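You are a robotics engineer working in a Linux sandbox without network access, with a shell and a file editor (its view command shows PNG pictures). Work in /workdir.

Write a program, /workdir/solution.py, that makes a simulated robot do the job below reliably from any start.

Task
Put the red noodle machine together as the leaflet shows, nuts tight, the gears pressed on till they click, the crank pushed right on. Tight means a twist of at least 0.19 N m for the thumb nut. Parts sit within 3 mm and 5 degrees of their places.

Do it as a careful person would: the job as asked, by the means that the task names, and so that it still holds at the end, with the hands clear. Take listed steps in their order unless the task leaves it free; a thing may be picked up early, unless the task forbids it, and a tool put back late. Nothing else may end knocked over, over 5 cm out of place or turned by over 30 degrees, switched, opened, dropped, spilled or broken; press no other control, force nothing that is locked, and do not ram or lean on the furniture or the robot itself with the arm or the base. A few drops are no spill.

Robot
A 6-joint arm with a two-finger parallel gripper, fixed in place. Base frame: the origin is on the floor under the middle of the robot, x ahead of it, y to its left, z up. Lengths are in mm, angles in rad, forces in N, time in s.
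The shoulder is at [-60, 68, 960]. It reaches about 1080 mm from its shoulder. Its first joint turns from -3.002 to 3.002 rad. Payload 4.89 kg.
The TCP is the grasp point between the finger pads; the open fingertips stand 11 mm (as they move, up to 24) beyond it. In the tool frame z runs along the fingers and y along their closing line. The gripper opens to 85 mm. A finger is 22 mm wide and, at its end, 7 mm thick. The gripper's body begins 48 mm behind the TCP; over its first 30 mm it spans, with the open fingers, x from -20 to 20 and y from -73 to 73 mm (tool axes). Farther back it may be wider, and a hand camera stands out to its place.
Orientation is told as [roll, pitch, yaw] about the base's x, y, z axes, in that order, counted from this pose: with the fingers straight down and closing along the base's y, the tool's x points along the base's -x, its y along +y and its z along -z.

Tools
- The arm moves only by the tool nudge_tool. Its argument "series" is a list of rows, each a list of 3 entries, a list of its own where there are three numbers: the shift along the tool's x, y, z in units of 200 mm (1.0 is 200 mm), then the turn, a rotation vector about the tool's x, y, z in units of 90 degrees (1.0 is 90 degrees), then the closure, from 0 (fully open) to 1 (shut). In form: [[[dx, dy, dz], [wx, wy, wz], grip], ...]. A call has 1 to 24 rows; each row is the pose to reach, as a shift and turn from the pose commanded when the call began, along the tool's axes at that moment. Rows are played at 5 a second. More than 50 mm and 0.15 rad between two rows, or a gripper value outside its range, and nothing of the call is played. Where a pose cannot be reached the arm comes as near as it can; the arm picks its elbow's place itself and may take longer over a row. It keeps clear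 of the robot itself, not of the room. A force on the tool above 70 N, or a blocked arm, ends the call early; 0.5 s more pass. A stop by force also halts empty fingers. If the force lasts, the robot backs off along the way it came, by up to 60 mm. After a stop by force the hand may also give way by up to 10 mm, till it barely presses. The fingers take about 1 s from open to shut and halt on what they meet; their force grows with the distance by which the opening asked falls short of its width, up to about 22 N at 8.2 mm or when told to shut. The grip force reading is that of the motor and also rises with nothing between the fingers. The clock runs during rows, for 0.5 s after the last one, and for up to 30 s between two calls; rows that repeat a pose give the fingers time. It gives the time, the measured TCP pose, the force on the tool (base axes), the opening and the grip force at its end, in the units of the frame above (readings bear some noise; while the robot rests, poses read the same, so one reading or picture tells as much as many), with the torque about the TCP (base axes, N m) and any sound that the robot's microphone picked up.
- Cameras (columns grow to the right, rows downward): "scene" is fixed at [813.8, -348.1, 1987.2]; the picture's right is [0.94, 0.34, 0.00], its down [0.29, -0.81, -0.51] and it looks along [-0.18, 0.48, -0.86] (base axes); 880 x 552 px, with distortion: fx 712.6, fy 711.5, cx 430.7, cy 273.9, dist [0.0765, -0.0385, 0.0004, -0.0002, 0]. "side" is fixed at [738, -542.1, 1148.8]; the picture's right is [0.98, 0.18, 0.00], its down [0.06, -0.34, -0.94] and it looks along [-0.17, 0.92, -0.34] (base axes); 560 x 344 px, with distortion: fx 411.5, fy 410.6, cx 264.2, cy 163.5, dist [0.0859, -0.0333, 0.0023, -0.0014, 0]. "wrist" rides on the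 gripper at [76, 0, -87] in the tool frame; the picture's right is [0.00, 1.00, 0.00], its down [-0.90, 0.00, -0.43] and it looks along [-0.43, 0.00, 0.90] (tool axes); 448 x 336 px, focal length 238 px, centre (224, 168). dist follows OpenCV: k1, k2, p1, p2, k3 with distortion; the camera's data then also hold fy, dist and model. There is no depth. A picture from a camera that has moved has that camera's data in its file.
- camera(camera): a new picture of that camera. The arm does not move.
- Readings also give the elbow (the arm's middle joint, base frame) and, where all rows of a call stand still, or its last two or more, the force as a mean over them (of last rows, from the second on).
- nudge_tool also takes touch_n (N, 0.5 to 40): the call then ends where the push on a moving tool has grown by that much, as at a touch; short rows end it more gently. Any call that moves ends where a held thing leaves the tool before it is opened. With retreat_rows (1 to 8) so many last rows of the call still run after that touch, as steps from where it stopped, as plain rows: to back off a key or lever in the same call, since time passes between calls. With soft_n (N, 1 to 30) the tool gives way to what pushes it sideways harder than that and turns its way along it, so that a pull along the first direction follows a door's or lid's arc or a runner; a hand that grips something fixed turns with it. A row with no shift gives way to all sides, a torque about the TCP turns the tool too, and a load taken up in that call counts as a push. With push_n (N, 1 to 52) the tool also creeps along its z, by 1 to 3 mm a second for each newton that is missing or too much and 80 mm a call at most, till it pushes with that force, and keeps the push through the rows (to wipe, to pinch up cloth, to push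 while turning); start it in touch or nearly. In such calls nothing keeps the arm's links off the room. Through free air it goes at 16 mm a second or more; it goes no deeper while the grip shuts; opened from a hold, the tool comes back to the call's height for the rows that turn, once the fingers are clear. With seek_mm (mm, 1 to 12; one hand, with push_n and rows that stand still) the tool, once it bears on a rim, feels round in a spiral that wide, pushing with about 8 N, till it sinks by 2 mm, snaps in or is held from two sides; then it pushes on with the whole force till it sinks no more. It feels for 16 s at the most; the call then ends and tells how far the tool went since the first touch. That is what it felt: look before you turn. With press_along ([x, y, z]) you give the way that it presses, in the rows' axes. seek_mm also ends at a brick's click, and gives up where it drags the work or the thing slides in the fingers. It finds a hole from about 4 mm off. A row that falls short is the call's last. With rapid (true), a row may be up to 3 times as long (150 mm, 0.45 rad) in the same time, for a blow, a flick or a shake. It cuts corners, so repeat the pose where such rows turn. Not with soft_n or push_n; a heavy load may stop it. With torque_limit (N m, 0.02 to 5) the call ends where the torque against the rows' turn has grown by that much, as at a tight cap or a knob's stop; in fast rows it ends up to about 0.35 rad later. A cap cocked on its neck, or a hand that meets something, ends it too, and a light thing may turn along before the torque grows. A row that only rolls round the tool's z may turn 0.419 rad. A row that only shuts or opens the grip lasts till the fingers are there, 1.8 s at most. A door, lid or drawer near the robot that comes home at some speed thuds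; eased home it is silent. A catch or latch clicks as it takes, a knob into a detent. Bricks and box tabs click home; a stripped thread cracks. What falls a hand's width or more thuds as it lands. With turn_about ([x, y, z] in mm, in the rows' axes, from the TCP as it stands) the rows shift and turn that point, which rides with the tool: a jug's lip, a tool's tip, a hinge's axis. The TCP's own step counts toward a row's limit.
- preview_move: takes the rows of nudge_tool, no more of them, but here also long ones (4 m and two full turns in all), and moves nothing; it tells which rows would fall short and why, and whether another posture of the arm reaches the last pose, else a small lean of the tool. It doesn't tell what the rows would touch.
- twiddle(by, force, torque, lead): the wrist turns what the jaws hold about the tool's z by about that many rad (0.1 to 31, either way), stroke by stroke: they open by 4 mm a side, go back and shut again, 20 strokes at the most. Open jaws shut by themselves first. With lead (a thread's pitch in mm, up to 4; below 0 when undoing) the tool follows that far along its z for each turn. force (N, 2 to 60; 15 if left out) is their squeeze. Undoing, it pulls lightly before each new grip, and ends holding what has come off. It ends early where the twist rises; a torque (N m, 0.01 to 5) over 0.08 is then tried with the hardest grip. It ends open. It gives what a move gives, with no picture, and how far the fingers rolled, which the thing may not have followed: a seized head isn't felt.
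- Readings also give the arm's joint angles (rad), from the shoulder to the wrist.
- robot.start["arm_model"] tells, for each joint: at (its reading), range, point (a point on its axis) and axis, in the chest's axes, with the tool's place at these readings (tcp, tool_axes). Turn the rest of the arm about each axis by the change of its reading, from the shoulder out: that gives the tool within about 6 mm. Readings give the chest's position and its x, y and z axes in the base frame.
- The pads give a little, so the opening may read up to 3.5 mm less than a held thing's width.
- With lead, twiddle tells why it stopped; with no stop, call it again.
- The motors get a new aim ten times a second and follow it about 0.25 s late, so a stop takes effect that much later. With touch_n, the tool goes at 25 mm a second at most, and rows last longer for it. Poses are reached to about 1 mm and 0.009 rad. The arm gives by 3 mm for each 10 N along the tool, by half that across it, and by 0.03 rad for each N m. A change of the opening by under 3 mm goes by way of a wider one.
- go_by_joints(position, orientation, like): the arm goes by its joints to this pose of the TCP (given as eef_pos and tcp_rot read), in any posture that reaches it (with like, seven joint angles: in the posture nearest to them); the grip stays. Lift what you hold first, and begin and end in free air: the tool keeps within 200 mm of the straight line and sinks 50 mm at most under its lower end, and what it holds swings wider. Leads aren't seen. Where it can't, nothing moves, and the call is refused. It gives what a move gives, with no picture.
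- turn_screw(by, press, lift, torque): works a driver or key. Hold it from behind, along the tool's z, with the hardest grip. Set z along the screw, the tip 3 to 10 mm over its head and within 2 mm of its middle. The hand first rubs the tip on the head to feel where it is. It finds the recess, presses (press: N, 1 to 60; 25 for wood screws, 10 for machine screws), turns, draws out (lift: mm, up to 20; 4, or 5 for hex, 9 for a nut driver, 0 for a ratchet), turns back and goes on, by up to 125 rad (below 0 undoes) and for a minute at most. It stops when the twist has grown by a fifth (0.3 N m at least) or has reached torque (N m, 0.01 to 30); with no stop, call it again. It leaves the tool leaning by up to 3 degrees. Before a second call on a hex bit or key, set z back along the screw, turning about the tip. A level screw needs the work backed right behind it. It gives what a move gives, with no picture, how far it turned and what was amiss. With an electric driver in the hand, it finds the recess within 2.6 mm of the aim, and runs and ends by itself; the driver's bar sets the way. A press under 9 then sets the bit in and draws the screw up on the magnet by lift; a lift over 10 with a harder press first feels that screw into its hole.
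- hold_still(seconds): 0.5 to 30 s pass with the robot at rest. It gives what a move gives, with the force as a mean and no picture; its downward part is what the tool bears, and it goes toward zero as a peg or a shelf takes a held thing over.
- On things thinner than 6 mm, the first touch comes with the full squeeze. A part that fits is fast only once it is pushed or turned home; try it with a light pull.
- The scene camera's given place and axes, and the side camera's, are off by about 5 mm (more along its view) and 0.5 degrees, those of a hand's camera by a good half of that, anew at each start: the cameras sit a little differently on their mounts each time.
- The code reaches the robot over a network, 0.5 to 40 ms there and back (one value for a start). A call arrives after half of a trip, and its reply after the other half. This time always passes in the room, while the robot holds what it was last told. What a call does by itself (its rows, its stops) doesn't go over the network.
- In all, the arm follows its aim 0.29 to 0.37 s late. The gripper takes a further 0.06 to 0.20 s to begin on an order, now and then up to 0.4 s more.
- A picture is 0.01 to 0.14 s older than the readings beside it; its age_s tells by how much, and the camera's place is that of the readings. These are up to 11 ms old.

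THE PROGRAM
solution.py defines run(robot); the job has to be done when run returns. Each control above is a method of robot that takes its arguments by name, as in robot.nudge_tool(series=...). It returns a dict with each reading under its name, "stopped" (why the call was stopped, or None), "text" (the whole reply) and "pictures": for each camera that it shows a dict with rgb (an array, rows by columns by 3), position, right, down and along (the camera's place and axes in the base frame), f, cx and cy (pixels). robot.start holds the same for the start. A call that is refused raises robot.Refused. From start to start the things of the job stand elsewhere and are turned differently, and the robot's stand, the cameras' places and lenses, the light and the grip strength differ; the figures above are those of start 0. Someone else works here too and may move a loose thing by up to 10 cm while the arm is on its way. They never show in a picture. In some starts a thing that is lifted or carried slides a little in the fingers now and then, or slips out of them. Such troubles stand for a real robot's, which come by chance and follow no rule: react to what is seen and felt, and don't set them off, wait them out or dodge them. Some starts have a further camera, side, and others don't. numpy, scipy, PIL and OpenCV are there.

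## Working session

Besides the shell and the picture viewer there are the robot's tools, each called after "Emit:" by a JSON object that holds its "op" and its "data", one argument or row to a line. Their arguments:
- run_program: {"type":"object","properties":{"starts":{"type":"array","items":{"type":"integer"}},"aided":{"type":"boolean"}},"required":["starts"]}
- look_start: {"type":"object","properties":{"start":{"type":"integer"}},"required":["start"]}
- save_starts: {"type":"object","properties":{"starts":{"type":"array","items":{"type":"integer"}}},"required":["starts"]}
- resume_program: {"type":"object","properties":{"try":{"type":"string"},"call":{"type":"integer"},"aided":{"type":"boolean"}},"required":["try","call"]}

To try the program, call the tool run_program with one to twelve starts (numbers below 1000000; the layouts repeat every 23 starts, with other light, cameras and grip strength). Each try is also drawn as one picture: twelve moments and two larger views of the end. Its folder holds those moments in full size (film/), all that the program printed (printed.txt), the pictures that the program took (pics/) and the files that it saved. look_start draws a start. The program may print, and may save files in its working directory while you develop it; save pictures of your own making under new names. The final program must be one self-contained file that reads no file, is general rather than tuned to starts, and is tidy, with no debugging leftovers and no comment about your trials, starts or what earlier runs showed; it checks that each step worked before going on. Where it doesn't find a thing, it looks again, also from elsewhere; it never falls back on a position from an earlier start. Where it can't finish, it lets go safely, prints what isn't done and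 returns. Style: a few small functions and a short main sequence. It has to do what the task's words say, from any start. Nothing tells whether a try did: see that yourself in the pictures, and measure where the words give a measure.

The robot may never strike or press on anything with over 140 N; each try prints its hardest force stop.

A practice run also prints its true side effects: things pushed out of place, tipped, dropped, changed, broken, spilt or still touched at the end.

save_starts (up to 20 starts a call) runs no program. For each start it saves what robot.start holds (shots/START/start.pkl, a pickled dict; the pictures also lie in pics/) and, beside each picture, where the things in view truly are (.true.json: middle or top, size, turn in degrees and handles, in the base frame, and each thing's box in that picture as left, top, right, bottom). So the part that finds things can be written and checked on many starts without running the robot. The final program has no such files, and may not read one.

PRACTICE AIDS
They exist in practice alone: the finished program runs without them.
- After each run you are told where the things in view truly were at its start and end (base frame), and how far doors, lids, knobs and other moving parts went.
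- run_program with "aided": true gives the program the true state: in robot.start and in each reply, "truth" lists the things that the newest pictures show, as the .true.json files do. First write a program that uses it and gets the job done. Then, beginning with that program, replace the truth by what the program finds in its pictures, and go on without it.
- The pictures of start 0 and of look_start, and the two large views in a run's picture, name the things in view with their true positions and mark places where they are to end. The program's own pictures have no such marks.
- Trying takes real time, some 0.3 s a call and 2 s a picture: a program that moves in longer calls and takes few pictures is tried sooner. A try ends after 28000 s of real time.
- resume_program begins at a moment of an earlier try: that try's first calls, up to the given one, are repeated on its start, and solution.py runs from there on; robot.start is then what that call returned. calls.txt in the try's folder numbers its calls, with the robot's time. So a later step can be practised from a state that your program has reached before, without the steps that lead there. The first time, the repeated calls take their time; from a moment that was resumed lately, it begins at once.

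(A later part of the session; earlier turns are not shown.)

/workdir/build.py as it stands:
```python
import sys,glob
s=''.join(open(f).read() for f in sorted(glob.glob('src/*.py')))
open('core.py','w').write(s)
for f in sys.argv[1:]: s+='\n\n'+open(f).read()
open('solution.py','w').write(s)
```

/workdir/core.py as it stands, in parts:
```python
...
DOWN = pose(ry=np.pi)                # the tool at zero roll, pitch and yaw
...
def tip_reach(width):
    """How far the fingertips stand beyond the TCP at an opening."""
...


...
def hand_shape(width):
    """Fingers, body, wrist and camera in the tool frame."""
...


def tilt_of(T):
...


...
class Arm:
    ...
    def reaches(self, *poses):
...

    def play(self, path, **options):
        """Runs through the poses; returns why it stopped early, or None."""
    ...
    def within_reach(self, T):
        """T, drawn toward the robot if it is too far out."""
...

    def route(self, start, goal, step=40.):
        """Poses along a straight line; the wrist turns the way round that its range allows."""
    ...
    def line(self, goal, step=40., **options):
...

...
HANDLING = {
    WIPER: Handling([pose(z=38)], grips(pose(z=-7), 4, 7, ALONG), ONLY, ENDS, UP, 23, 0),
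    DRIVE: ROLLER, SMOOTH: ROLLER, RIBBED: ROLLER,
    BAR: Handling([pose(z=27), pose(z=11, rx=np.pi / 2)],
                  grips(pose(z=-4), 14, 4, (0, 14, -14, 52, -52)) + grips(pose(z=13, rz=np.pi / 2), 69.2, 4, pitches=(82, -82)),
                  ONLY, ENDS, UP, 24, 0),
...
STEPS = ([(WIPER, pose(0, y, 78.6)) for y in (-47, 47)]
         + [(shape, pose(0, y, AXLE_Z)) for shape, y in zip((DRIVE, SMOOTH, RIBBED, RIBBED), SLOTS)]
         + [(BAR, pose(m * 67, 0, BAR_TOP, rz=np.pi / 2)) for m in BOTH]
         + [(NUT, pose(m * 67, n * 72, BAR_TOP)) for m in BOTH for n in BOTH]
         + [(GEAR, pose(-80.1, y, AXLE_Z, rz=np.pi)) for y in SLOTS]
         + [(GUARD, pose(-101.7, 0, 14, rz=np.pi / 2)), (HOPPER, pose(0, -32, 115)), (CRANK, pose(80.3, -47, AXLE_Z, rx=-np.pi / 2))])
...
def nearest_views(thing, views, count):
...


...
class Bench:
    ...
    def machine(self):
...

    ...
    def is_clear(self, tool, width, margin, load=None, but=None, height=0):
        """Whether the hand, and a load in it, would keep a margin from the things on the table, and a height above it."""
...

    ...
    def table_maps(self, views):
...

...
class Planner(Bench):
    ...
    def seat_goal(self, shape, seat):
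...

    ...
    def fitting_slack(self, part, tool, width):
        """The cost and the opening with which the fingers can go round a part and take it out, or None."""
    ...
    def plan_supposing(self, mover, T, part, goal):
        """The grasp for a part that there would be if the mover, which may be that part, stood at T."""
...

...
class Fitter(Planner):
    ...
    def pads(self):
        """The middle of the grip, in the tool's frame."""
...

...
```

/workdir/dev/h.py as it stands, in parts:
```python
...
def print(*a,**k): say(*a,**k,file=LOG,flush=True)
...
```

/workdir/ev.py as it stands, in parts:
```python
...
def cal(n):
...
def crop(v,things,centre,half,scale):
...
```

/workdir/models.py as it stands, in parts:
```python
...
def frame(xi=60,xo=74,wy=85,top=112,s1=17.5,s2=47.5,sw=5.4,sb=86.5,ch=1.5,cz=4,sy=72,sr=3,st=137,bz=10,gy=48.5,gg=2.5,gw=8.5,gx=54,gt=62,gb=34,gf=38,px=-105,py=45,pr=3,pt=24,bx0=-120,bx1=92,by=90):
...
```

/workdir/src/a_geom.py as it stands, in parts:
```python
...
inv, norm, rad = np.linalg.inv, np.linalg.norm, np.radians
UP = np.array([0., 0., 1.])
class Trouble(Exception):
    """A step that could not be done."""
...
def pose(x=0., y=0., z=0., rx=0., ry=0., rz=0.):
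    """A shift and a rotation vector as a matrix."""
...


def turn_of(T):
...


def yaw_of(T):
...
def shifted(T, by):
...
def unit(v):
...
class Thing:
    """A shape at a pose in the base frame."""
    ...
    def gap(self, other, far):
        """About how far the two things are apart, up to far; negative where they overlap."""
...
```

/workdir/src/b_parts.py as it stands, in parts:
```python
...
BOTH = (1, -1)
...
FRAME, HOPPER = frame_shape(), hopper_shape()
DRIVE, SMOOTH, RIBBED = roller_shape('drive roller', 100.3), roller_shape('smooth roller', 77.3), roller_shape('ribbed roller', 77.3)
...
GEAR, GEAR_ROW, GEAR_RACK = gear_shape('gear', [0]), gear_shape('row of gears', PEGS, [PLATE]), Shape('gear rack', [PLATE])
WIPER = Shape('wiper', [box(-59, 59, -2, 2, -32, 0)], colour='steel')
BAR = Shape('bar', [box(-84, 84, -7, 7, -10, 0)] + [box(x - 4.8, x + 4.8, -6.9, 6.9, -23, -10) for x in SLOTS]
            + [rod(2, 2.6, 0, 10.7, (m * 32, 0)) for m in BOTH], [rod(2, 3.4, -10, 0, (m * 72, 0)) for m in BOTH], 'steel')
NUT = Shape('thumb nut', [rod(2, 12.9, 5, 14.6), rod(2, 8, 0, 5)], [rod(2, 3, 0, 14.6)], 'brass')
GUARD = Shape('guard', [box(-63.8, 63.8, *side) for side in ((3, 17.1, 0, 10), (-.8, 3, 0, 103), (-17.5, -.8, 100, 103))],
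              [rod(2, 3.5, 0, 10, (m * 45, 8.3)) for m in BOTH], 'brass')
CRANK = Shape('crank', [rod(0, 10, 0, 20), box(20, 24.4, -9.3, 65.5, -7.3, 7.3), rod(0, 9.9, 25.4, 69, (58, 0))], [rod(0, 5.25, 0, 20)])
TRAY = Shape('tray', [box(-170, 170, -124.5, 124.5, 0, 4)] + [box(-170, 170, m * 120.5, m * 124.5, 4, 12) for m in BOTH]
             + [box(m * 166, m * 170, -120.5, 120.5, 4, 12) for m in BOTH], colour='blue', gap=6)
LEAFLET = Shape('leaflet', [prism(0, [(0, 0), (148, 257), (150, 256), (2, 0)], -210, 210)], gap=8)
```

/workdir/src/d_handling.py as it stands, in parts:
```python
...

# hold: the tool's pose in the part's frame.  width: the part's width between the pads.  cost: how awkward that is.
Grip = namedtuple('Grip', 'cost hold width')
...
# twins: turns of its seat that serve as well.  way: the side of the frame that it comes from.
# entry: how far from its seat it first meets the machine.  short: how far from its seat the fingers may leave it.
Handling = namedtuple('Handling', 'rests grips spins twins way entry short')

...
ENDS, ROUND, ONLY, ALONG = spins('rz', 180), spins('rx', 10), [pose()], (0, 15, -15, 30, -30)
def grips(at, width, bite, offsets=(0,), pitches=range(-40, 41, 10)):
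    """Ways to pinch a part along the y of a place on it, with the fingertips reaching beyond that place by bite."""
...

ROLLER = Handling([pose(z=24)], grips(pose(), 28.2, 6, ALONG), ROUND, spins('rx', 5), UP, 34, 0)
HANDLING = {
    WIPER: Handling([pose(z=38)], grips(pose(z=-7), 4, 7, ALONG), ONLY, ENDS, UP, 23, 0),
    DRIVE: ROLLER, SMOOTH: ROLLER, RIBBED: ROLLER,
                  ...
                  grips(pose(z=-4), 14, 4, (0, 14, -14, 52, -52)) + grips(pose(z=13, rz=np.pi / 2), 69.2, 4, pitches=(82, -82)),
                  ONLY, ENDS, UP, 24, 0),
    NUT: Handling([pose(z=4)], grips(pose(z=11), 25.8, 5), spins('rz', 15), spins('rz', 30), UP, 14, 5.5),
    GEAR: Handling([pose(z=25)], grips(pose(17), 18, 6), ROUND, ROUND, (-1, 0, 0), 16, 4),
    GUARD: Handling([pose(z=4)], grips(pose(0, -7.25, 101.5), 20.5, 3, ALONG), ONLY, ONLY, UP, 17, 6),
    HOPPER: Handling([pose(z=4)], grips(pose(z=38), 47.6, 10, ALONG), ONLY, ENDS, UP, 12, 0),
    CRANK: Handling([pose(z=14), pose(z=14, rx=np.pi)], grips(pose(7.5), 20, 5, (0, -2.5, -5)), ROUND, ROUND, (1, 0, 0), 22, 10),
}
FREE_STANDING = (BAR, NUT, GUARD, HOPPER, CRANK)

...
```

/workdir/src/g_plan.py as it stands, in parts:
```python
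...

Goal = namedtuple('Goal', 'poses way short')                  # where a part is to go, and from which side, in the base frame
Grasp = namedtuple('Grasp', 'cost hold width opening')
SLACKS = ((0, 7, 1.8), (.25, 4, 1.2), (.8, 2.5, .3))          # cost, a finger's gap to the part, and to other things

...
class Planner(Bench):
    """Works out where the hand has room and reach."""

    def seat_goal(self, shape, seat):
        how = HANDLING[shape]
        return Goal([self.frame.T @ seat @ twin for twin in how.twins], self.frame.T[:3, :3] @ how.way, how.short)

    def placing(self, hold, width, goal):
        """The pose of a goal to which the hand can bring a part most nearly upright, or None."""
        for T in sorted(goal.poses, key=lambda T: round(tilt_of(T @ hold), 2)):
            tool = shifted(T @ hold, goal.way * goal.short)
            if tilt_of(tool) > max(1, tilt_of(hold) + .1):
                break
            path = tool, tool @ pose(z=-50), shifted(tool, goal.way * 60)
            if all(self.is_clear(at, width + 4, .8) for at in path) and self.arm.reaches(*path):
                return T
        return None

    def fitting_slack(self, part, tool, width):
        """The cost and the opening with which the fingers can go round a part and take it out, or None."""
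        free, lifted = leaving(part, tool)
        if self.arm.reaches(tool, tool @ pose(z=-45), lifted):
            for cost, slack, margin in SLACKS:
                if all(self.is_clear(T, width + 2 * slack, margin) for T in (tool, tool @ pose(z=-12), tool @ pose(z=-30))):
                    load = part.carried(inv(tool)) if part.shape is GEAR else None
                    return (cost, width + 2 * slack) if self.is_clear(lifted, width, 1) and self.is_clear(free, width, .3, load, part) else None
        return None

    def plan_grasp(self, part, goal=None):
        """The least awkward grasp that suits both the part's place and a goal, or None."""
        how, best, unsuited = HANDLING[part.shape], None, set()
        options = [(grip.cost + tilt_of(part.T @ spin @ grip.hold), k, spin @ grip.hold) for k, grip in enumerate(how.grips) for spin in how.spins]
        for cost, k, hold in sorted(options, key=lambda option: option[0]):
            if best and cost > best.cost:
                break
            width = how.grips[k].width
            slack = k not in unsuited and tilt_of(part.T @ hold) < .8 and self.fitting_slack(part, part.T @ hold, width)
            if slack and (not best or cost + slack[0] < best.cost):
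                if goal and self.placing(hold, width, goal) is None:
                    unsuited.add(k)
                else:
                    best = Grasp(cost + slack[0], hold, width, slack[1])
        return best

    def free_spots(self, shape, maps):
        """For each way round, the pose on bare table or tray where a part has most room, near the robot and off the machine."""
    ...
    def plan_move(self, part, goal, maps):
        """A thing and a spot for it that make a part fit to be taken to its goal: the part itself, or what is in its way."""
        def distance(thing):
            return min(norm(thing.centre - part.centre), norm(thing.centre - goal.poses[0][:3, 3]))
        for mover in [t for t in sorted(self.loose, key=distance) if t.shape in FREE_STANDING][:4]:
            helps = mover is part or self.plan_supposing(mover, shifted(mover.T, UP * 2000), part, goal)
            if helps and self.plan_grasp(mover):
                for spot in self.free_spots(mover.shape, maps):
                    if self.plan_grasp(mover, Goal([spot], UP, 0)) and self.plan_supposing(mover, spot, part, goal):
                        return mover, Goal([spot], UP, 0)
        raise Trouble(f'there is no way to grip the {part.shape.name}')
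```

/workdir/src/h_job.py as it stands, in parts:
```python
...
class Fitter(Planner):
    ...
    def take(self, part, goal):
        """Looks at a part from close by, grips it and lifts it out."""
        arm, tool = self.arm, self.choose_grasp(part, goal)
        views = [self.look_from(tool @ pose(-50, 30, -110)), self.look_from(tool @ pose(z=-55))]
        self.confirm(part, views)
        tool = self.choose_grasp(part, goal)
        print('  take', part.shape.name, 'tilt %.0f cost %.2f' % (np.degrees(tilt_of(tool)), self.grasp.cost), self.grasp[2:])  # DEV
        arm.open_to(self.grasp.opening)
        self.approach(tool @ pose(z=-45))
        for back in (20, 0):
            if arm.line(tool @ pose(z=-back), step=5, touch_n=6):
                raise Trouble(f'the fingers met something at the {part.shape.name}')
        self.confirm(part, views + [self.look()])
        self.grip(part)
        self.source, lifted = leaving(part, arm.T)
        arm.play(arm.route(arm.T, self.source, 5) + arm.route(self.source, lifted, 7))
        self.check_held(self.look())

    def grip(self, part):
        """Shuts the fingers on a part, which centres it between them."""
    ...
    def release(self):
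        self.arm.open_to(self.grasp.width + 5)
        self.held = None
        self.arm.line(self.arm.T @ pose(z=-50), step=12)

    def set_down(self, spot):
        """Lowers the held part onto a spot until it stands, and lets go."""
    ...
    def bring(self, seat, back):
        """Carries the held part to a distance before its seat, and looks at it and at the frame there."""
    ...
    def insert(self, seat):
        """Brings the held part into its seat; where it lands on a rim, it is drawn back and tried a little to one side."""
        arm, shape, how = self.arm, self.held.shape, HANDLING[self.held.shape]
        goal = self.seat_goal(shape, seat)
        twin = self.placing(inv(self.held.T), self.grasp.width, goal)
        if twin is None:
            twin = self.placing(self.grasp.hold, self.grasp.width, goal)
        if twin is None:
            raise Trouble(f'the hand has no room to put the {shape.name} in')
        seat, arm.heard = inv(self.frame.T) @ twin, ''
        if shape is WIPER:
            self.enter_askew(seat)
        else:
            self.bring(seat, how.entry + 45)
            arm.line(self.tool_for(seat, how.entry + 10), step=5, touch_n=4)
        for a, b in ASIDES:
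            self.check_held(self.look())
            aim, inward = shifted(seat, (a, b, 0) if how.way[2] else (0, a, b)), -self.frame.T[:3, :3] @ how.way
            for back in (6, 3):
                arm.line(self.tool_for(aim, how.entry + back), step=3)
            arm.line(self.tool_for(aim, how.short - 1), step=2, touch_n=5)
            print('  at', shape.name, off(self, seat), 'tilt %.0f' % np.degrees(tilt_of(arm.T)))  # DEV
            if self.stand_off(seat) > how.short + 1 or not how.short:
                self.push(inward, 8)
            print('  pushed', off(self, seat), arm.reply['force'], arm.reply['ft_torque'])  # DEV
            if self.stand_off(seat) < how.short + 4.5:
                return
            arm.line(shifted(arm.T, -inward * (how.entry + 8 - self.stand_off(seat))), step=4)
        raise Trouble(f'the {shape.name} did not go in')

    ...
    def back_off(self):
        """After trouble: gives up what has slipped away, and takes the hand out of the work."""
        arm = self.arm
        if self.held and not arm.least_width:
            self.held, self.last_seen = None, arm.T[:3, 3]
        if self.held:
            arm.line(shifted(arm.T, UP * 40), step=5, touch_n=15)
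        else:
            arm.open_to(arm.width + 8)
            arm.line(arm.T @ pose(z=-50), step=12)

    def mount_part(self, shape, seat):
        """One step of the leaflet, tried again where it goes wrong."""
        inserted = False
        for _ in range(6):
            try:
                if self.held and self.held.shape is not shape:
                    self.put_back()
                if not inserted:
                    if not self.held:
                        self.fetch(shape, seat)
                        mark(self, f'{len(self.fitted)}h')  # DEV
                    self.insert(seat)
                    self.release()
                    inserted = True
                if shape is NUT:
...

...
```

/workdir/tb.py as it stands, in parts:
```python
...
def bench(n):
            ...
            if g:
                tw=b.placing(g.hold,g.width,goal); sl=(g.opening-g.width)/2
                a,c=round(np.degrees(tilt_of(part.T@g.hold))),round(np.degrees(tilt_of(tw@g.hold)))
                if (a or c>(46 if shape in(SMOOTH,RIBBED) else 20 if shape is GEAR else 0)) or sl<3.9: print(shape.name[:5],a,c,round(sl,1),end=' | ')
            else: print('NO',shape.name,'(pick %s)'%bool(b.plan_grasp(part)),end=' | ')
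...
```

```bash
cd /workdir && cat > t24.py <<'E'
from tb import *
np.set_printoptions(precision=2,suppress=True,linewidth=170)
def why(n,k,pitches=(0,)):
    b=bench(n); b.fitted=[Thing(*s) for s in STEPS[:k]]; shape,seat=STEPS[k]; goal=b.seat_goal(shape,seat)
    print('start',n,shape.name,'frame',b.frame.T[:2,3].round(),round(np.degrees(yaw_of(b.frame.T))))
    for g in [g for g in HANDLING[shape].grips if g.cost<.01]:
        out=[]
        for T in sorted(goal.poses,key=lambda T:tilt_of(T@g.hold)):
            tool=shifted(T@g.hold,goal.way*goal.short)
            if tilt_of(tool)>1: break
            path=tool,tool@pose(z=-50),shifted(tool,goal.way*60)
            c=[b.is_clear(at,g.width+4,.8) for at in path]
            if c[0]:
                blk=[t.shape.name for t in b.things for at in path if Thing(hand_shape(round(g.width+4)),at).gap(t,1)<.8]
                out.append((round(np.degrees(tilt_of(tool))),blk,[int(b.arm.reaches(at)) for at in path]))
        print('  ',out[:6])
why(16,3);why(17,3);why(3,5)
for n in(19,21):
  for k in range(12,16): why(n,k)
b=bench(20); h=[t for t in b.loose if t.shape is HOPPER][0]; print(h.T[:3,3],np.degrees(yaw_of(h.T)),norm(h.T[:2,3]-(60,0)))
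b=bench(4); print([ (t.shape.name[:3],(inv(b.loose[0].T)@t.T)[:3,3].round()) for t in b.loose if 'roller' in t.shape.name or t.shape is WIPER])
E
python3 t24.py | cut -c1-260
```

```text
start 16 smooth roller frame [692. 294.] -59
   [(45, [], [1, 0, 1]), (50, [], [0, 0, 0])]
   [(45, [], [1, 0, 1]), (50, [], [0, 0, 0])]
start 17 smooth roller frame [ 743. -282.] -110
   [(45, [], [0, 0, 0]), (50, [], [0, 0, 0])]
   [(45, [], [0, 0, 0]), (50, [], [0, 0, 0])]
start 3 ribbed roller frame [663. 313.] -28
   [(45, [], [1, 0, 0]), (50, [], [0, 0, 0]), (55, [], [0, 0, 0])]
   [(45, [], [1, 0, 0]), (50, [], [0, 0, 0]), (55, [], [0, 0, 0])]
start 19 gear frame [ 742. -216.] -176
   [(0, [], [1, 1, 1]), (10, [], [1, 1, 1]), (10, [], [1, 1, 1]), (20, [], [1, 1, 1]), (20, [], [1, 1, 1]), (30, [], [1, 1, 1])]
   [(0, [], [1, 1, 1]), (10, [], [1, 1, 1]), (10, [], [1, 1, 1]), (20, [], [1, 1, 1]), (20, [], [1, 1, 1]), (30, [], [1, 1, 1])]
start 19 gear frame [ 742. -216.] -176
   [(20, [], [1, 1, 1]), (30, [], [1, 1, 0]), (40, [], [1, 1, 0])]
   [(20, [], [1, 1, 1]), (30, [], [1, 1, 0]), (40, [], [1, 1, 0])]
start 19 gear frame [ 742. -216.] -176
   [(0, [], [1, 1, 1]), (10, [], [1, 1, 1]), (20, [], [1, 1, 1]), (30, [], [1, 1, 0])]
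   [(0, [], [1, 1, 1]), (10, [], [1, 1, 1]), (20, [], [1, 1, 1]), (30, [], [1, 1, 0])]
start 19 gear frame [ 742. -216.] -176
   [(20, [], [1, 1, 0]), (30, [], [1, 0, 0]), (40, [], [0, 0, 0]), (50, [], [0, 0, 0])]
   [(20, [], [1, 1, 0]), (30, [], [1, 0, 0]), (40, [], [0, 0, 0]), (50, [], [0, 0, 0])]
start 21 gear frame [ 644. -425.] 158
   [(0, [], [1, 1, 1]), (10, [], [1, 1, 1]), (10, [], [1, 1, 1]), (20, [], [1, 1, 1]), (20, [], [1, 1, 1]), (30, [], [1, 1, 1])]
   [(0, [], [1, 1, 1]), (10, [], [1, 1, 1]), (10, [], [1, 1, 1]), (20, [], [1, 1, 1]), (20, [], [1, 1, 1]), (30, [], [1, 1, 1])]
start 21 gear frame [ 644. -425.] 158
   [(20, [], [1, 1, 1]), (30, [], [1, 1, 0]), (40, [], [1, 1, 0])]
   [(20, [], [1, 1, 1]), (30, [], [1, 1, 0]), (40, [], [1, 1, 0])]
start 21 gear frame [ 644. -425.] 158
   [(0, [], [1, 1, 1]), (10, [], [1, 1, 1]), (20, [], [1, 1, 1]), (30, [], [1, 1, 0])]
   [(0, [], [1, 1, 1]), (10, [], [1, 1, 1]), (20, [], [1, 1, 1]), (30, [], [1, 1, 0])]
start 21 gear frame [ 644. -425.] 158
   [(20, [], [1, 1, 0]), (30, [], [1, 1, 0]), (40, [], [1, 0, 0]), (50, [], [0, 0, 0])]
   [(20, [], [1, 1, 0]), (30, [], [1, 1, 0]), (40, [], [1, 0, 0]), (50, [], [0, 0, 0])]
[1023.  170.  740.] -103.0 977.8900756219996
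[('wip', array([0., 0., 0.])), ('wip', array([ 1., 34.,  0.])), ('dri', array([ -1., -89., -14.])), ('smo', array([  -1., -183.,  -14.])), ('rib', array([  0., -42., -14.])), ('rib', array([  -1., -136.,  -14.]))]
```

```bash
cd /workdir && python3 - <<'E'
def sub(p,*pairs):
    s=open(p).read()
    for a,b in zip(pairs[::2],pairs[1::2]):
        assert a in s,(p,a); s=s.replace(a,b)
    open(p,'w').write(s)
open('/workdir/ed.py','w').write('''def sub(p,*pairs):
    p='/workdir/'+p; s=open(p).read()
    for a,b in zip(pairs[::2],pairs[1::2]):
        assert a in s,(p,a); s=s.replace(a,b)
    open(p,'w').write(s)
def between(p,a,b,new):
    p='/workdir/'+p; s=open(p).read(); i=s.index(a); j=s.index(b,i) if b else len(s); open(p,'w').write(s[:i]+new+s[j:])
''')
from ed import *
sub('src/d_handling.py',"short: how far from its seat the fingers may leave it.","shorts: how far from its seat the fingers may leave it.",
"way entry short')","way entry shorts')","UP, 34, 0)","UP, 34, (0, 4, 8, 12, 15))","UP, 23, 0)","UP, 23, (0,))","UP, 24, 0)","UP, 24, (0,))","14, 5.5)","14, (5.5,))",
"16, 4)","16, (4, 6.5))","17, 6)","17, (6,))",
"    HOPPER: Handling([pose(z=4)], grips(pose(z=38), 47.6, 10, ALONG), ONLY, ENDS, UP, 12, 0),",
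"    HOPPER: Handling([pose(z=4)], grips(pose(z=38), 47.6, 10, ALONG) + [g for m in BOTH for g in grips(pose(z=40, rx=m * .243), 46.2, 12)],\n                     ONLY, ENDS, UP, 12, (0,)),",
"22, 10)","22, (10,))")
sub('src/g_plan.py',"Goal = namedtuple('Goal', 'poses way short')                  # where a part is to go, and from which side, in the base frame",
"Goal = namedtuple('Goal', 'poses way shorts lead', defaults=(UP, (0,), 35))      # where a part is to go, and from where",
"SLACKS = ((0, 7, 1.8), (.25, 4, 1.2), (.8, 2.5, .3))          # cost, a finger's gap to the part, and to other things",
"SLACKS = ((0, 7, 1.8), (.15, 5, 1.5), (.3, 3.2, 1.2), (.8, 2.3, .3))            # cost, a finger's gap to the part, and to others",
"@ how.way, how.short)","@ how.way, how.shorts, how.entry + 22)",
'''    """Works out where the hand has room and reach."""
''','''    """Works out where the hand has room and reach."""

    def __init__(self, robot):
        super().__init__(robot)
        self.slacks, self.balked = SLACKS[:-1], []        # balked: tool poses that the fingers could not get to
''',"Goal([spot], UP, 0)","Goal([spot])","for cost, slack, margin in SLACKS:","for cost, slack, margin in self.slacks:",
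"        raise Trouble(f'there is no way to grip","        self.slacks = SLACKS\n        raise Trouble(f'there is no good way to grip",
"        options = [(grip.cost + tilt_of(part.T @ spin @ grip.hold), k, spin @ grip.hold) for k, grip in enumerate(how.grips) for spin in how.spins]",
"        options = [(grip.cost + self.pose_cost(part.T @ spin @ grip.hold), k, spin @ grip.hold) for k, grip in enumerate(how.grips) for spin in how.spins]",
"    def plan_grasp(",'''    def pose_cost(self, tool):
        return tilt_of(tool) + sum(.6 for T in self.balked if norm((T - tool)[:3, 3]) < 10 and abs(T[:3, 1] @ tool[:3, 1]) > .9)

    def plan_grasp(''')
between('src/g_plan.py',"    def placing(","    def fitting_slack",'''    def placing(self, hold, width, goal):
        """The pose of a goal to which the hand can bring a part most nearly upright, and how far short it must stop; or None."""
        poses = [T for T in goal.poses if tilt_of(T @ hold) < max(1, tilt_of(hold) + .1)]
        for short, T in itertools.product(goal.shorts, sorted(poses, key=lambda T: round(tilt_of(T @ hold), 2))):
            tool = shifted(T @ hold, goal.way * short)
            path = tool, tool @ pose(z=-32), shifted(T @ hold, goal.way * goal.lead)
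            if all(self.is_clear(at, width + 4, .8) for at in path) and self.arm.reaches(*path[::-1]):
                return T, short
        return None

''')
sub('src/h_job.py',"        self.arm.line(self.arm.T @ pose(z=-50), step=12)\n\n    def set_down","        self.withdraw()\n\n    def withdraw(self):\n        back = self.arm.T @ pose(z=-32)\n        self.arm.play(self.arm.route(self.arm.T, back, 8) + self.arm.route(back, self.arm.within_reach(shifted(back, UP * 20)), 10))\n\n    def set_down",
"            arm.line(arm.T @ pose(z=-50), step=12)\n\n    def mount_part","            self.withdraw()\n\n    def mount_part",
"                raise Trouble(f'the fingers met something","                self.balked.append(tool)\n                raise Trouble(f'the fingers met something",
"self.bring(seat, how.entry + 45)","self.bring(seat, goal.lead)",
'''        twin = self.placing(inv(self.held.T), self.grasp.width, goal)
        if twin is None:
            twin = self.placing(self.grasp.hold, self.grasp.width, goal)
        if twin is None:
''','''        placing = self.placing(inv(self.held.T), self.grasp.width, goal) or self.placing(self.grasp.hold, self.grasp.width, goal)
        if not placing:
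''',"seat, arm.heard = inv(self.frame.T) @ twin, ''","seat, short, arm.heard = inv(self.frame.T) @ placing[0], placing[1], ''","how.short","short",
"'tilt %.0f' % np.degrees(tilt_of(arm.T)))","'tilt %.0f' % np.degrees(tilt_of(arm.T)), 'short', short)",
"        inserted = False\n        for _ in range(6):","        inserted, self.slacks = False, SLACKS[:-1]\n        for _ in range(6):")
sub('src/g_plan.py',"if goal and self.placing(hold, width, goal) is None:","if goal and not self.placing(hold, width, goal):")
sub('tb.py',"tw=b.placing(g.hold,g.width,goal)","tw,sh=b.placing(g.hold,g.width,goal)","if (a or c>(46 if shape in(SMOOTH,RIBBED) else 20 if shape is GEAR else 0)) or sl<3.9: print(shape.name[:5],a,c,round(sl,1),end=' | ')",
"if a>10 or c>{SMOOTH:45,RIBBED:45,GEAR:20,CRANK:30}.get(shape,10) or sh>goal.shorts[0]: print(shape.name[:5],a,c,round(sl,1),sh,end=' | ')")
E
python3 build.py; (timeout 560 python3 tb.py "range(0,23,2)" > o1.txt 2>&1 &  timeout 560 python3 tb.py "range(1,23,2)" > o2.txt 2>&1; wait); sleep 3; cat o1.txt o2.txt
```

```text
0: bar 20 20 7.0 0 | 3s
2: NO guard (pick True) | hoppe 14 14 7.0 0 | crank 20 30 7.0 10 | 3s
4: NO guard (pick True) | crank 20 30 7.0 10 | 3s
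6: NO guard (pick True) | crank 20 30 7.0 10 | 3s
8: NO guard (pick True) | NO crank (pick False) | 6s
10: 2s
12: 2s
14: 2s
16: smoot 10 40 7.0 4 | ribbe 0 30 7.0 4 | ribbe 0 20 7.0 12 | crank 20 30 7.0 10 | 3s
18: 2s
20: gear 0 50 7.0 4 | hoppe 17 17 7.0 0 | 2s
22: NO guard (pick True) | hoppe 14 14 7.0 0 | 2s
1: bar 30 30 7.0 0 | 3s
3: ribbe 0 40 7.0 4 | NO guard (pick True) | hoppe 17 17 7.0 0 | 3s
5: 2s
7: 2s
9: hoppe 24 24 7.0 0 | 2s
11: NO gear (pick False) | NO gear (pick False) | NO gear (pick False) | NO gear (pick False) | 15s
13: 2s
15: 2s
17: smoot 10 30 7.0 8 | ribbe 0 20 7.0 8 | ribbe 0 20 7.0 12 | gear 20 20 7.0 4 | NO guard (pick True) | NO crank (pick False) | 7s
19: NO guard (pick True) | crank 20 30 7.0 10 | 3s
21: hoppe 14 14 7.0 0 | 2s
```

```bash
cd /workdir && cat > t24.py <<'E'
from tb import *
np.set_printoptions(precision=2,suppress=True,linewidth=170)
for n in (8,17,4,19):
    b=bench(n); part=[t for t in b.loose if t.shape is CRANK][0]; b.loose=[part]
    out=unit((part.T[:3,3]-(60,0,0))*(1,1,0)); print(n,norm(part.T[:2,3]-(60,0)).round(),'outward in crank frame',out@part.T[:3,:3])
    for bite in (5,2):
      ok=[]
      for off,pitch,sp in itertools.product((0,-2.5,-5,-8),range(-50,51,10),range(-30,31,10)):
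        g=grips(pose(7.5),20,bite,(off,),(pitch,))[0]; tool=part.T@pose(rx=rad(sp))@g.hold
        if part.T[2,2]<0: tool=part.T@pose(rx=rad(sp+180))@g.hold
        s=b.fitting_slack(part,tool,20)
        if s: ok.append((off,pitch,sp,s[1]))
      print('  ',bite,len(ok),ok[:14])
E
python3 t24.py | cut -c1-330
```

```text
8 991.0 outward in crank frame [0.51 0.86 0.  ]
   5 1 [(-8, 0, 20, 34)]
   2 7 [(0, -10, 20, 26.4), (0, 0, 30, 26.4), (-2.5, -10, 20, 26.4), (-2.5, 0, 30, 30), (-5, 0, 30, 30), (-8, 0, 20, 34), (-8, 0, 30, 30)]
17 1003.0 outward in crank frame [0.61 0.79 0.  ]
   5 0 []
   2 4 [(0, -10, 20, 26.4), (0, 0, 30, 26.4), (-2.5, 0, 30, 30), (-5, 0, 30, 30)]
4 987.0 outward in crank frame [0.52 0.85 0.  ]
   5 3 [(-2.5, 0, 20, 34), (-5, 0, 20, 34), (-8, 0, 20, 26.4)]
   2 9 [(0, -10, 20, 26.4), (0, 0, 20, 26.4), (0, 0, 30, 26.4), (-2.5, 0, 20, 34), (-2.5, 0, 30, 30), (-5, 0, 20, 34), (-5, 0, 30, 30), (-8, 0, 20, 30), (-8, 0, 30, 30)]
19 973.0 outward in crank frame [0.58 0.81 0.  ]
   5 7 [(0, 0, 20, 26.4), (-2.5, -10, 10, 34), (-2.5, 0, 20, 34), (-5, -10, 10, 30), (-5, 0, 20, 34), (-8, -10, 10, 30), (-8, 0, 20, 26.4)]
   2 13 [(0, -10, 10, 26.4), (0, -10, 20, 26.4), (0, 0, 20, 26.4), (0, 0, 30, 26.4), (-2.5, -10, 10, 34), (-2.5, 0, 20, 34), (-2.5, 0, 30, 30), (-5, -10, 10, 34), (-5, 0, 20, 34), (-5, 0, 30, 30), (-8, -10, 10, 34), (-8, 0, 20, 30), (-8, 0, 30, 26.4)]
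```

```bash
cd /workdir && python3 - <<'E'
from ed import *
between('src/d_handling.py',"# hold: the tool's","FREE_STANDING",'''# holds: the tool's poses in the part's frame.  width: the part's width between the pads.  cost: how awkward that is.
Grip = namedtuple('Grip', 'cost holds width')

# rests: how the part may lie.  twins: turns of its seat that serve as well.  way: the side of the frame that it comes from.
# entry: how far from its seat it first meets the machine.  shorts: how far from its seat the fingers may leave it.
Handling = namedtuple('Handling', 'rests grips twins way entry shorts')


def spins(axis, step):
    return [pose(**{axis: a}) for a in rad(np.arange(0, 360, step))]


ENDS, ROUND, ONLY, ALONG = spins('rz', 180), spins('rx', 10), [pose()], (0, 15, -15, 30, -30)


def grips(at, width, bite, offsets=(0,), turns=ONLY, pitches=range(-40, 41, 10), cost=0):
    """Ways to pinch a part along the y of a place on it, with the fingertips reaching beyond that place by bite."""
    tool = DOWN @ pose(z=bite - tip_reach(width))
    return [Grip(cost + abs(pitch) + abs(offset) / 100, [at @ turn @ pose(offset, ry=pitch) @ end @ tool for turn in turns], width)
            for offset, pitch, end in itertools.product(offsets, rad(pitches), ENDS)]


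ROLLER = Handling([pose(z=24)], grips(pose(), 28.2, 6, ALONG, ROUND), spins('rx', 5), UP, 34, (0, 4, 8, 12, 15))
HANDLING = {
    WIPER: Handling([pose(z=38)], grips(pose(z=-7), 4, 7, ALONG), ENDS, UP, 23, (0,)),
    DRIVE: ROLLER, SMOOTH: ROLLER, RIBBED: ROLLER,
    BAR: Handling([pose(z=27), pose(z=11, rx=np.pi / 2)],
                  grips(pose(z=-4), 14, 4, (0, 14, -14, 52, -52)) + grips(pose(z=13, rz=np.pi / 2), 69.2, 4, pitches=(82, -82)),
                  ENDS, UP, 24, (0,)),
    NUT: Handling([pose(z=4)], grips(pose(z=11), 25.8, 5, turns=spins('rz', 15)[:12]), spins('rz', 30), UP, 14, (5.5,)),
    GEAR: Handling([pose(z=25)], grips(pose(17), 18, 6, turns=ROUND), ROUND, (-1, 0, 0), 16, (4, 6.5)),
    GUARD: Handling([pose(z=4)], grips(pose(0, -7.25, 101.5), 20.5, 3, ALONG), ONLY, UP, 17, (6,)),
    HOPPER: Handling([pose(z=4)], grips(pose(z=38), 47.6, 10, ALONG) + grips(pose(z=40), 46.2, 12, turns=[pose(rx=.243), pose(rx=-.243)], cost=.2),
                     ENDS, UP, 12, (0,)),
    CRANK: Handling([pose(z=14), pose(z=14, rx=np.pi)],
                    grips(pose(7.5), 20, 5, (0, -2.5, -5), ROUND) + grips(pose(22.2, 30, rz=np.pi / 2), 4.4, 2, turns=spins('rx', 180), cost=.3),
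                    ROUND, (1, 0, 0), 22, (10,)),
}
''')
sub('src/g_plan.py',"options = [(grip.cost + self.pose_cost(part.T @ spin @ grip.hold), k, spin @ grip.hold) for k, grip in enumerate(how.grips) for spin in how.spins]",
"options = [(grip.cost + self.pose_cost(part.T @ hold), k, hold) for k, grip in enumerate(how.grips) for hold in grip.holds]")
sub('tb.py',"round(sl,1),sh,","round(sl,1),sh,g.width,")
E
python3 build.py; python3 tb.py "(2,4,6,8,16,17,19,9,20,0,10,13)"; grep -h "held" runs/013_start*/log.txt | grep -o "w[0-9.]*$" | sort | uniq -c | sort -k2 -V | tr -s ' \n' ' '
```

```text
2: NO guard (pick True) | crank 20 30 7.0 10 20 | 3s
4: NO guard (pick True) | crank 20 30 7.0 10 20 | 3s
6: NO guard (pick True) | crank 20 30 7.0 10 20 | 3s
8: NO guard (pick True) | NO crank (pick True) | 6s
16: smoot 10 40 7.0 4 28.2 | ribbe 0 30 7.0 4 28.2 | ribbe 0 20 7.0 12 28.2 | crank 20 30 7.0 10 20 | 3s
17: smoot 10 30 7.0 8 28.2 | ribbe 0 20 7.0 8 28.2 | ribbe 0 20 7.0 12 28.2 | gear 20 20 7.0 4 18 | NO guard (pick True) | NO crank (pick False) | 8s
19: NO guard (pick True) | crank 20 30 7.0 10 20 | 3s
9: hoppe 24 24 7.0 0 46.2 | 2s
20: gear 0 50 7.0 4 18 | hoppe 17 17 7.0 0 46.2 | 3s
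0: bar 20 20 7.0 0 14 | 2s
10: 2s
13: 2s
 7 w3.7 12 w4.0 6 w4.1 4 w4.2 7 w13.8 6 w13.9 3 w14.0 3 w14.2 2 w14.4 3 w14.5 3 w17.4 3 w17.6 3 w17.7 3 w18.1 9 w20.8 3 w25.1 3 w25.2 3 w25.3 9 w25.4 9 w25.7 6 w25.8 3 w25.9 6 w26.1 9 w26.4 3 w27.7 5 w27.8 3 w27.9 24 w28.0 6 w28.1 6 w28.2 3 w28.3 3 w28.4 
```

```bash
cd /workdir && cat > t24.py <<'E'
from tb import *
np.set_printoptions(precision=2,suppress=True,linewidth=170)
for n in (8,17):
    b=bench(n); part=[t for t in b.loose if t.shape is CRANK][0]; b.loose=[part]; b.fitted=[Thing(*s) for s in STEPS[:18]]; goal=b.seat_goal(*STEPS[18])
    for off,pitch in itertools.product((0,5),(20,30,40,45)):
      for g in grips(pose(22.2, 30, rz=np.pi / 2),4.4,2,(off,),ONLY,(-pitch,)):
        tool=part.T@g.holds[0]
        print(n,off,pitch,[int(b.arm.reaches(T)) for T in (tool,tool@pose(z=-45),shifted(tool,UP*35))],round(Thing(hand_shape(11),tool).gap(part,9),1),b.fitting_slack(part,tool,4.4),b.placing(g.holds[0],4.4,goal) is not None,end=' ; ')
      print()
    tool=b.frame.T@STEPS[18][1]@pose(rx=np.pi/2)@grips(pose(22.2, 30, rz=np.pi / 2),4.4,2,pitches=(0,))[0].holds[0]
    for s in (10,44): print([(t.shape.name,round(Thing(hand_shape(8),shifted(tool,goal.way*s)).gap(t,9),1)) for t in b.things if Thing(hand_shape(8),shifted(tool,goal.way*s)).gap(t,9)<9],b.arm.reaches(shifted(tool,goal.way*s)),np.degrees(tilt_of(tool)))
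E
python3 t24.py | cut -c1-330
```

```text
8 0 20 [0, 0, 0] 3.3 None True ; 8 0 20 [0, 0, 0] 3.3 None True ; 
8 0 30 [0, 1, 0] 3.3 None False ; 8 0 30 [0, 1, 0] 3.3 None False ; 
8 0 40 [1, 1, 1] 2.0 (0, 18.4) False ; 8 0 40 [1, 1, 1] 2.0 (0, 18.4) False ; 
8 0 45 [1, 1, 1] 0.3 None False ; 8 0 45 [1, 1, 1] 0.3 None False ; 
8 5 20 [0, 0, 0] 2.3 None True ; 8 5 20 [0, 0, 0] 2.3 None True ; 
8 5 30 [0, 1, 0] 2.3 None False ; 8 5 30 [0, 1, 0] 2.3 None False ; 
8 5 40 [1, 1, 1] 1.4 (0, 18.4) False ; 8 5 40 [1, 1, 1] 1.4 (0, 18.4) False ; 
8 5 45 [1, 1, 1] -1.0 None False ; 8 5 45 [1, 1, 1] -1.0 None False ; 
[('bar', np.float64(7.1)), ('hopper', np.float64(7.1))] True 1.2074182697257333e-06
[] True 1.2074182697257333e-06
17 0 20 [0, 0, 0] 3.3 None True ; 17 0 20 [0, 0, 0] 3.3 None True ; 
17 0 30 [0, 0, 0] 3.3 None True ; 17 0 30 [0, 0, 0] 3.3 None True ; 
17 0 40 [0, 1, 0] 2.0 None False ; 17 0 40 [0, 1, 0] 2.0 None False ; 
17 0 45 [1, 1, 1] 0.3 None False ; 17 0 45 [1, 1, 1] 0.3 None False ; 
17 5 20 [0, 0, 0] 2.3 None True ; 17 5 20 [0, 0, 0] 2.3 None True ; 
17 5 30 [0, 0, 0] 2.3 None True ; 17 5 30 [0, 0, 0] 2.3 None True ; 
17 5 40 [0, 1, 0] 1.4 None False ; 17 5 40 [0, 1, 0] 1.4 None False ; 
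17 5 45 [1, 1, 1] -1.0 None False ; 17 5 45 [1, 1, 1] -1.0 None False ; 
[('bar', np.float64(7.1)), ('hopper', np.float64(7.1))] True 0.0
[] True 0.0
```

```bash
cd /workdir && python3 - <<'E'
from ed import *
sub('src/d_handling.py',"grips(pose(7.5), 20, 5, (0, -2.5, -5), ROUND) + grips(pose(22.2, 30, rz=np.pi / 2), 4.4, 2, turns=spins('rx', 180), cost=.3),",
"grips(pose(7.5), 20, 5, (0, -2.5, -5), ROUND)\n                    + grips(pose(22.2, 31, rz=np.pi / 2), 4.4, 0, turns=spins('rx', 180), pitches=range(-50, 51, 5), cost=.3),")
sub('src/g_plan.py',"tilt_of(part.T @ hold) < .8","tilt_of(part.T @ hold) < .9")
E
python3 build.py; python3 tb.py "(8,17)"; cat > t25.py <<'E'
"""relay planner on truth benches, using survey views of run 008 for the bare map"""
from tb import *
np.set_printoptions(precision=2,suppress=True,linewidth=170)
def d6(T): return np.r_[T[:3,3],np.degrees(turn_of(T))]
for n,k in ((2,16),(22,16),(17,16),(17,18),(17,6)):
    V,patch,K=cal(n); b=bench(n); b.fixtures+=[t for t in K if t.shape in(TRAY,LEAFLET)]
    b.fitted=[Thing(*s) for s in STEPS[:k]]; shape,seat=STEPS[k]
    b.loose=[t for t in b.loose if t.shape in [s for s,_ in STEPS[k:]]]
    part=[t for t in b.loose if t.shape is shape][0]
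    if shape is BAR: part=[t for t in K if t.shape is BAR and abs(t.T[2,2])<.5][0]; b.loose=[t for t in b.loose if t.shape is not BAR]+[part]; print('direct',b.plan_grasp(part,b.seat_goal(shape,seat)),b.plan_grasp(part))
    t0=time.time(); maps=b.table_maps(V[:14])
    try: m,g=b.plan_move(part,b.seat_goal(shape,seat),maps); print(n,m.shape.name,(inv(b.patch)@g.poses[0])[:3,3].round(),g.poses[0][:3,3].round(),len(b.free_spots(shape,maps)),round(time.time()-t0))
    except Trouble as e: print(n,e,len(b.free_spots(shape,maps)))
E
python3 t25.py
```

```text
8: NO guard (pick True) | NO crank (pick True) | 7s
17: smoot 10 30 7.0 8 28.2 | ribbe 0 20 7.0 8 28.2 | ribbe 0 20 7.0 12 28.2 | gear 20 20 7.0 4 18 | NO guard (pick True) | NO crank (pick False) | 8s
2 guard [550. 120.   0.] [560. 288. 740.] 12 1
22 there is no good way to grip the guard 12
17 guard [540. 110.   0.] [661. 289. 740.] 12 1
17 there is no good way to grip the crank 24
direct None None
17 there is no good way to grip the bar 24
```

```bash
cd /workdir && cat > t24.py <<'E'
from tb import *
np.set_printoptions(precision=2,suppress=True,linewidth=170)
def rep(b,part,tool,w): return [int(b.arm.reaches(T)) for T in (tool,tool@pose(z=-45),shifted(tool,UP*35))],[(t.shape.name,round(float(Thing(hand_shape(round(w+7)),tool).gap(t,3)),1)) for t in b.things if Thing(hand_shape(round(w+7)),tool).gap(t,3)<3],round(Thing(hand_shape(round(w+7)),tool).bottom-740,1)
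b=bench(17); part=[t for t in b.loose if t.shape is CRANK][0]; b.loose=[part]
for p in (-45,-50): print(rep(b,part,part.T@grips(pose(22.2, 31, rz=np.pi / 2),4.4,0,pitches=(p,))[0].holds[0],4.4))
V,patch,K=cal(17); part=[t for t in K if t.shape is BAR and abs(t.T[2,2])<.5][0]; b.loose=[part]; print(part.T)
for g in HANDLING[BAR].grips[-4:]: print(round(np.degrees(tilt_of(part.T@g.holds[0]))),rep(b,part,part.T@g.holds[0],69.2))
n,k=22,16
V,patch,K=cal(n); b=bench(n); b.fixtures+=[t for t in K if t.shape in(TRAY,LEAFLET)]
b.fitted=[Thing(*s) for s in STEPS[:k]]; shape,seat=STEPS[k]
b.loose=[t for t in b.loose if t.shape in [s for s,_ in STEPS[k:]]]; part=[t for t in b.loose if t.shape is shape][0]
print('pick',b.plan_grasp(part) and b.plan_grasp(part).cost, b.frame.T[:3,3],np.degrees(yaw_of(b.frame.T)))
for s in b.free_spots(shape,b.table_maps(V[:14]))[:4]: print(s[:3,3],bool(b.plan_grasp(part,Goal([s]))),bool(b.plan_supposing(part,s,part,None)),bool(b.plan_supposing(part,s,part,b.seat_goal(shape,seat))))
goal=b.seat_goal(shape,seat)
for g in HANDLING[GUARD].grips:
    if g.cost<.2 : print(rep(b,part,shifted(goal.poses[0]@g.holds[0],UP*6),17.5),end=' ')
E
python3 t24.py | cut -c1-900
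```

```text
([1, 1, 1], [('crank', 1.0)], np.float64(6.2))
([1, 1, 1], [('crank', -1.0)], np.float64(3.3))
[[  -1.     -0.01    0.07  794.56]
 [   0.07   -0.03    1.   -405.64]
 [  -0.      1.      0.04  745.72]
 [   0.      0.      0.      1.  ]]
6 ([1, 1, 1], [('frame', -33.3), ('bar', 1.9)], np.float64(3.1))
6 ([1, 1, 1], [('frame', -33.3), ('bar', 1.9)], np.float64(3.1))
170 ([0, 0, 0], [('frame', -3.9), ('bar', 1.9)], np.float64(-269.7))
170 ([0, 0, 0], [('frame', -3.9), ('bar', 1.9)], np.float64(-269.7))
pick None [452.93 335.57 740.  ] -129.0
[143.88 653.25 740.  ] False True True
[143.88 653.25 740.  ] False True True
[129.2  666.83 740.  ] False True True
[129.2  666.83 740.  ] False True True
([1, 1, 1], [('frame', 2.9), ('bar', -0.4)], np.float64(116.8)) ([1, 1, 1], [('frame', 2.9), ('bar', -0.4)], np.float64(116.8)) ([1, 1, 1], [('bar', 1.2)], np.float64(118.7)) ([1, 1, 1], [('bar', 1.2)], np.float64(118.7)) ([1, 1, 1], [('frame', 2.9), ('bar', -0.4)], np.float64(116.8)) ([1, 1, 1], [('frame', 2.9), ('bar', -0.4)], np.float64(116.8)) ([1, 1, 1], [('bar', 1.2)], np.float64(118.7)) ([1, 1, 1], [('bar', 1.2)], np.float64(118.7)) ([1, 1, 1], [('bar', 1.2)], np.float64(118.7)) ([1, 1, 1], [('bar', 1.2)], np.float64(118.7)) 
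```

```bash
cd /workdir && cat > t24.py <<'E'
from tb import *
np.set_printoptions(precision=2,suppress=True,linewidth=170)
out=[]
for n,shape in((17,BAR),(22,GUARD)):
    V,patch,K=cal(n); part=[t for t in K if t.shape is shape and (shape is GUARD or abs(t.T[2,2])<.5)][0]
    fr=[t for t in K if t.shape in(FRAME,LEAFLET)]
    print([(t.shape.name,(inv(t.T)@part.T)[:3,3].round()) for t in fr], part.T[:3,3], np.degrees(yaw_of(part.T)))
    vs=nearest_views(part,V,3)
    out.append(np.hstack([crop(v,[part]+[t for t in fr if t.shape is LEAFLET],part.centre,100,2) for v in vs]))
cv2.imwrite('v/a.png',np.vstack(out)[:,:,::-1])
E
python3 t24.py | cut -c1-900
```

```text
[('frame', array([98., 92.,  6.])), ('leaflet', array([ 269., -153.,   -1.]))] [ 794.56 -405.64  745.72] 175.70618299502618
[('frame', array([-358.,  412.,   -1.])), ('leaflet', array([329., 106.,   4.]))] [998.84 355.8  739.06] 155.1685080411992
```

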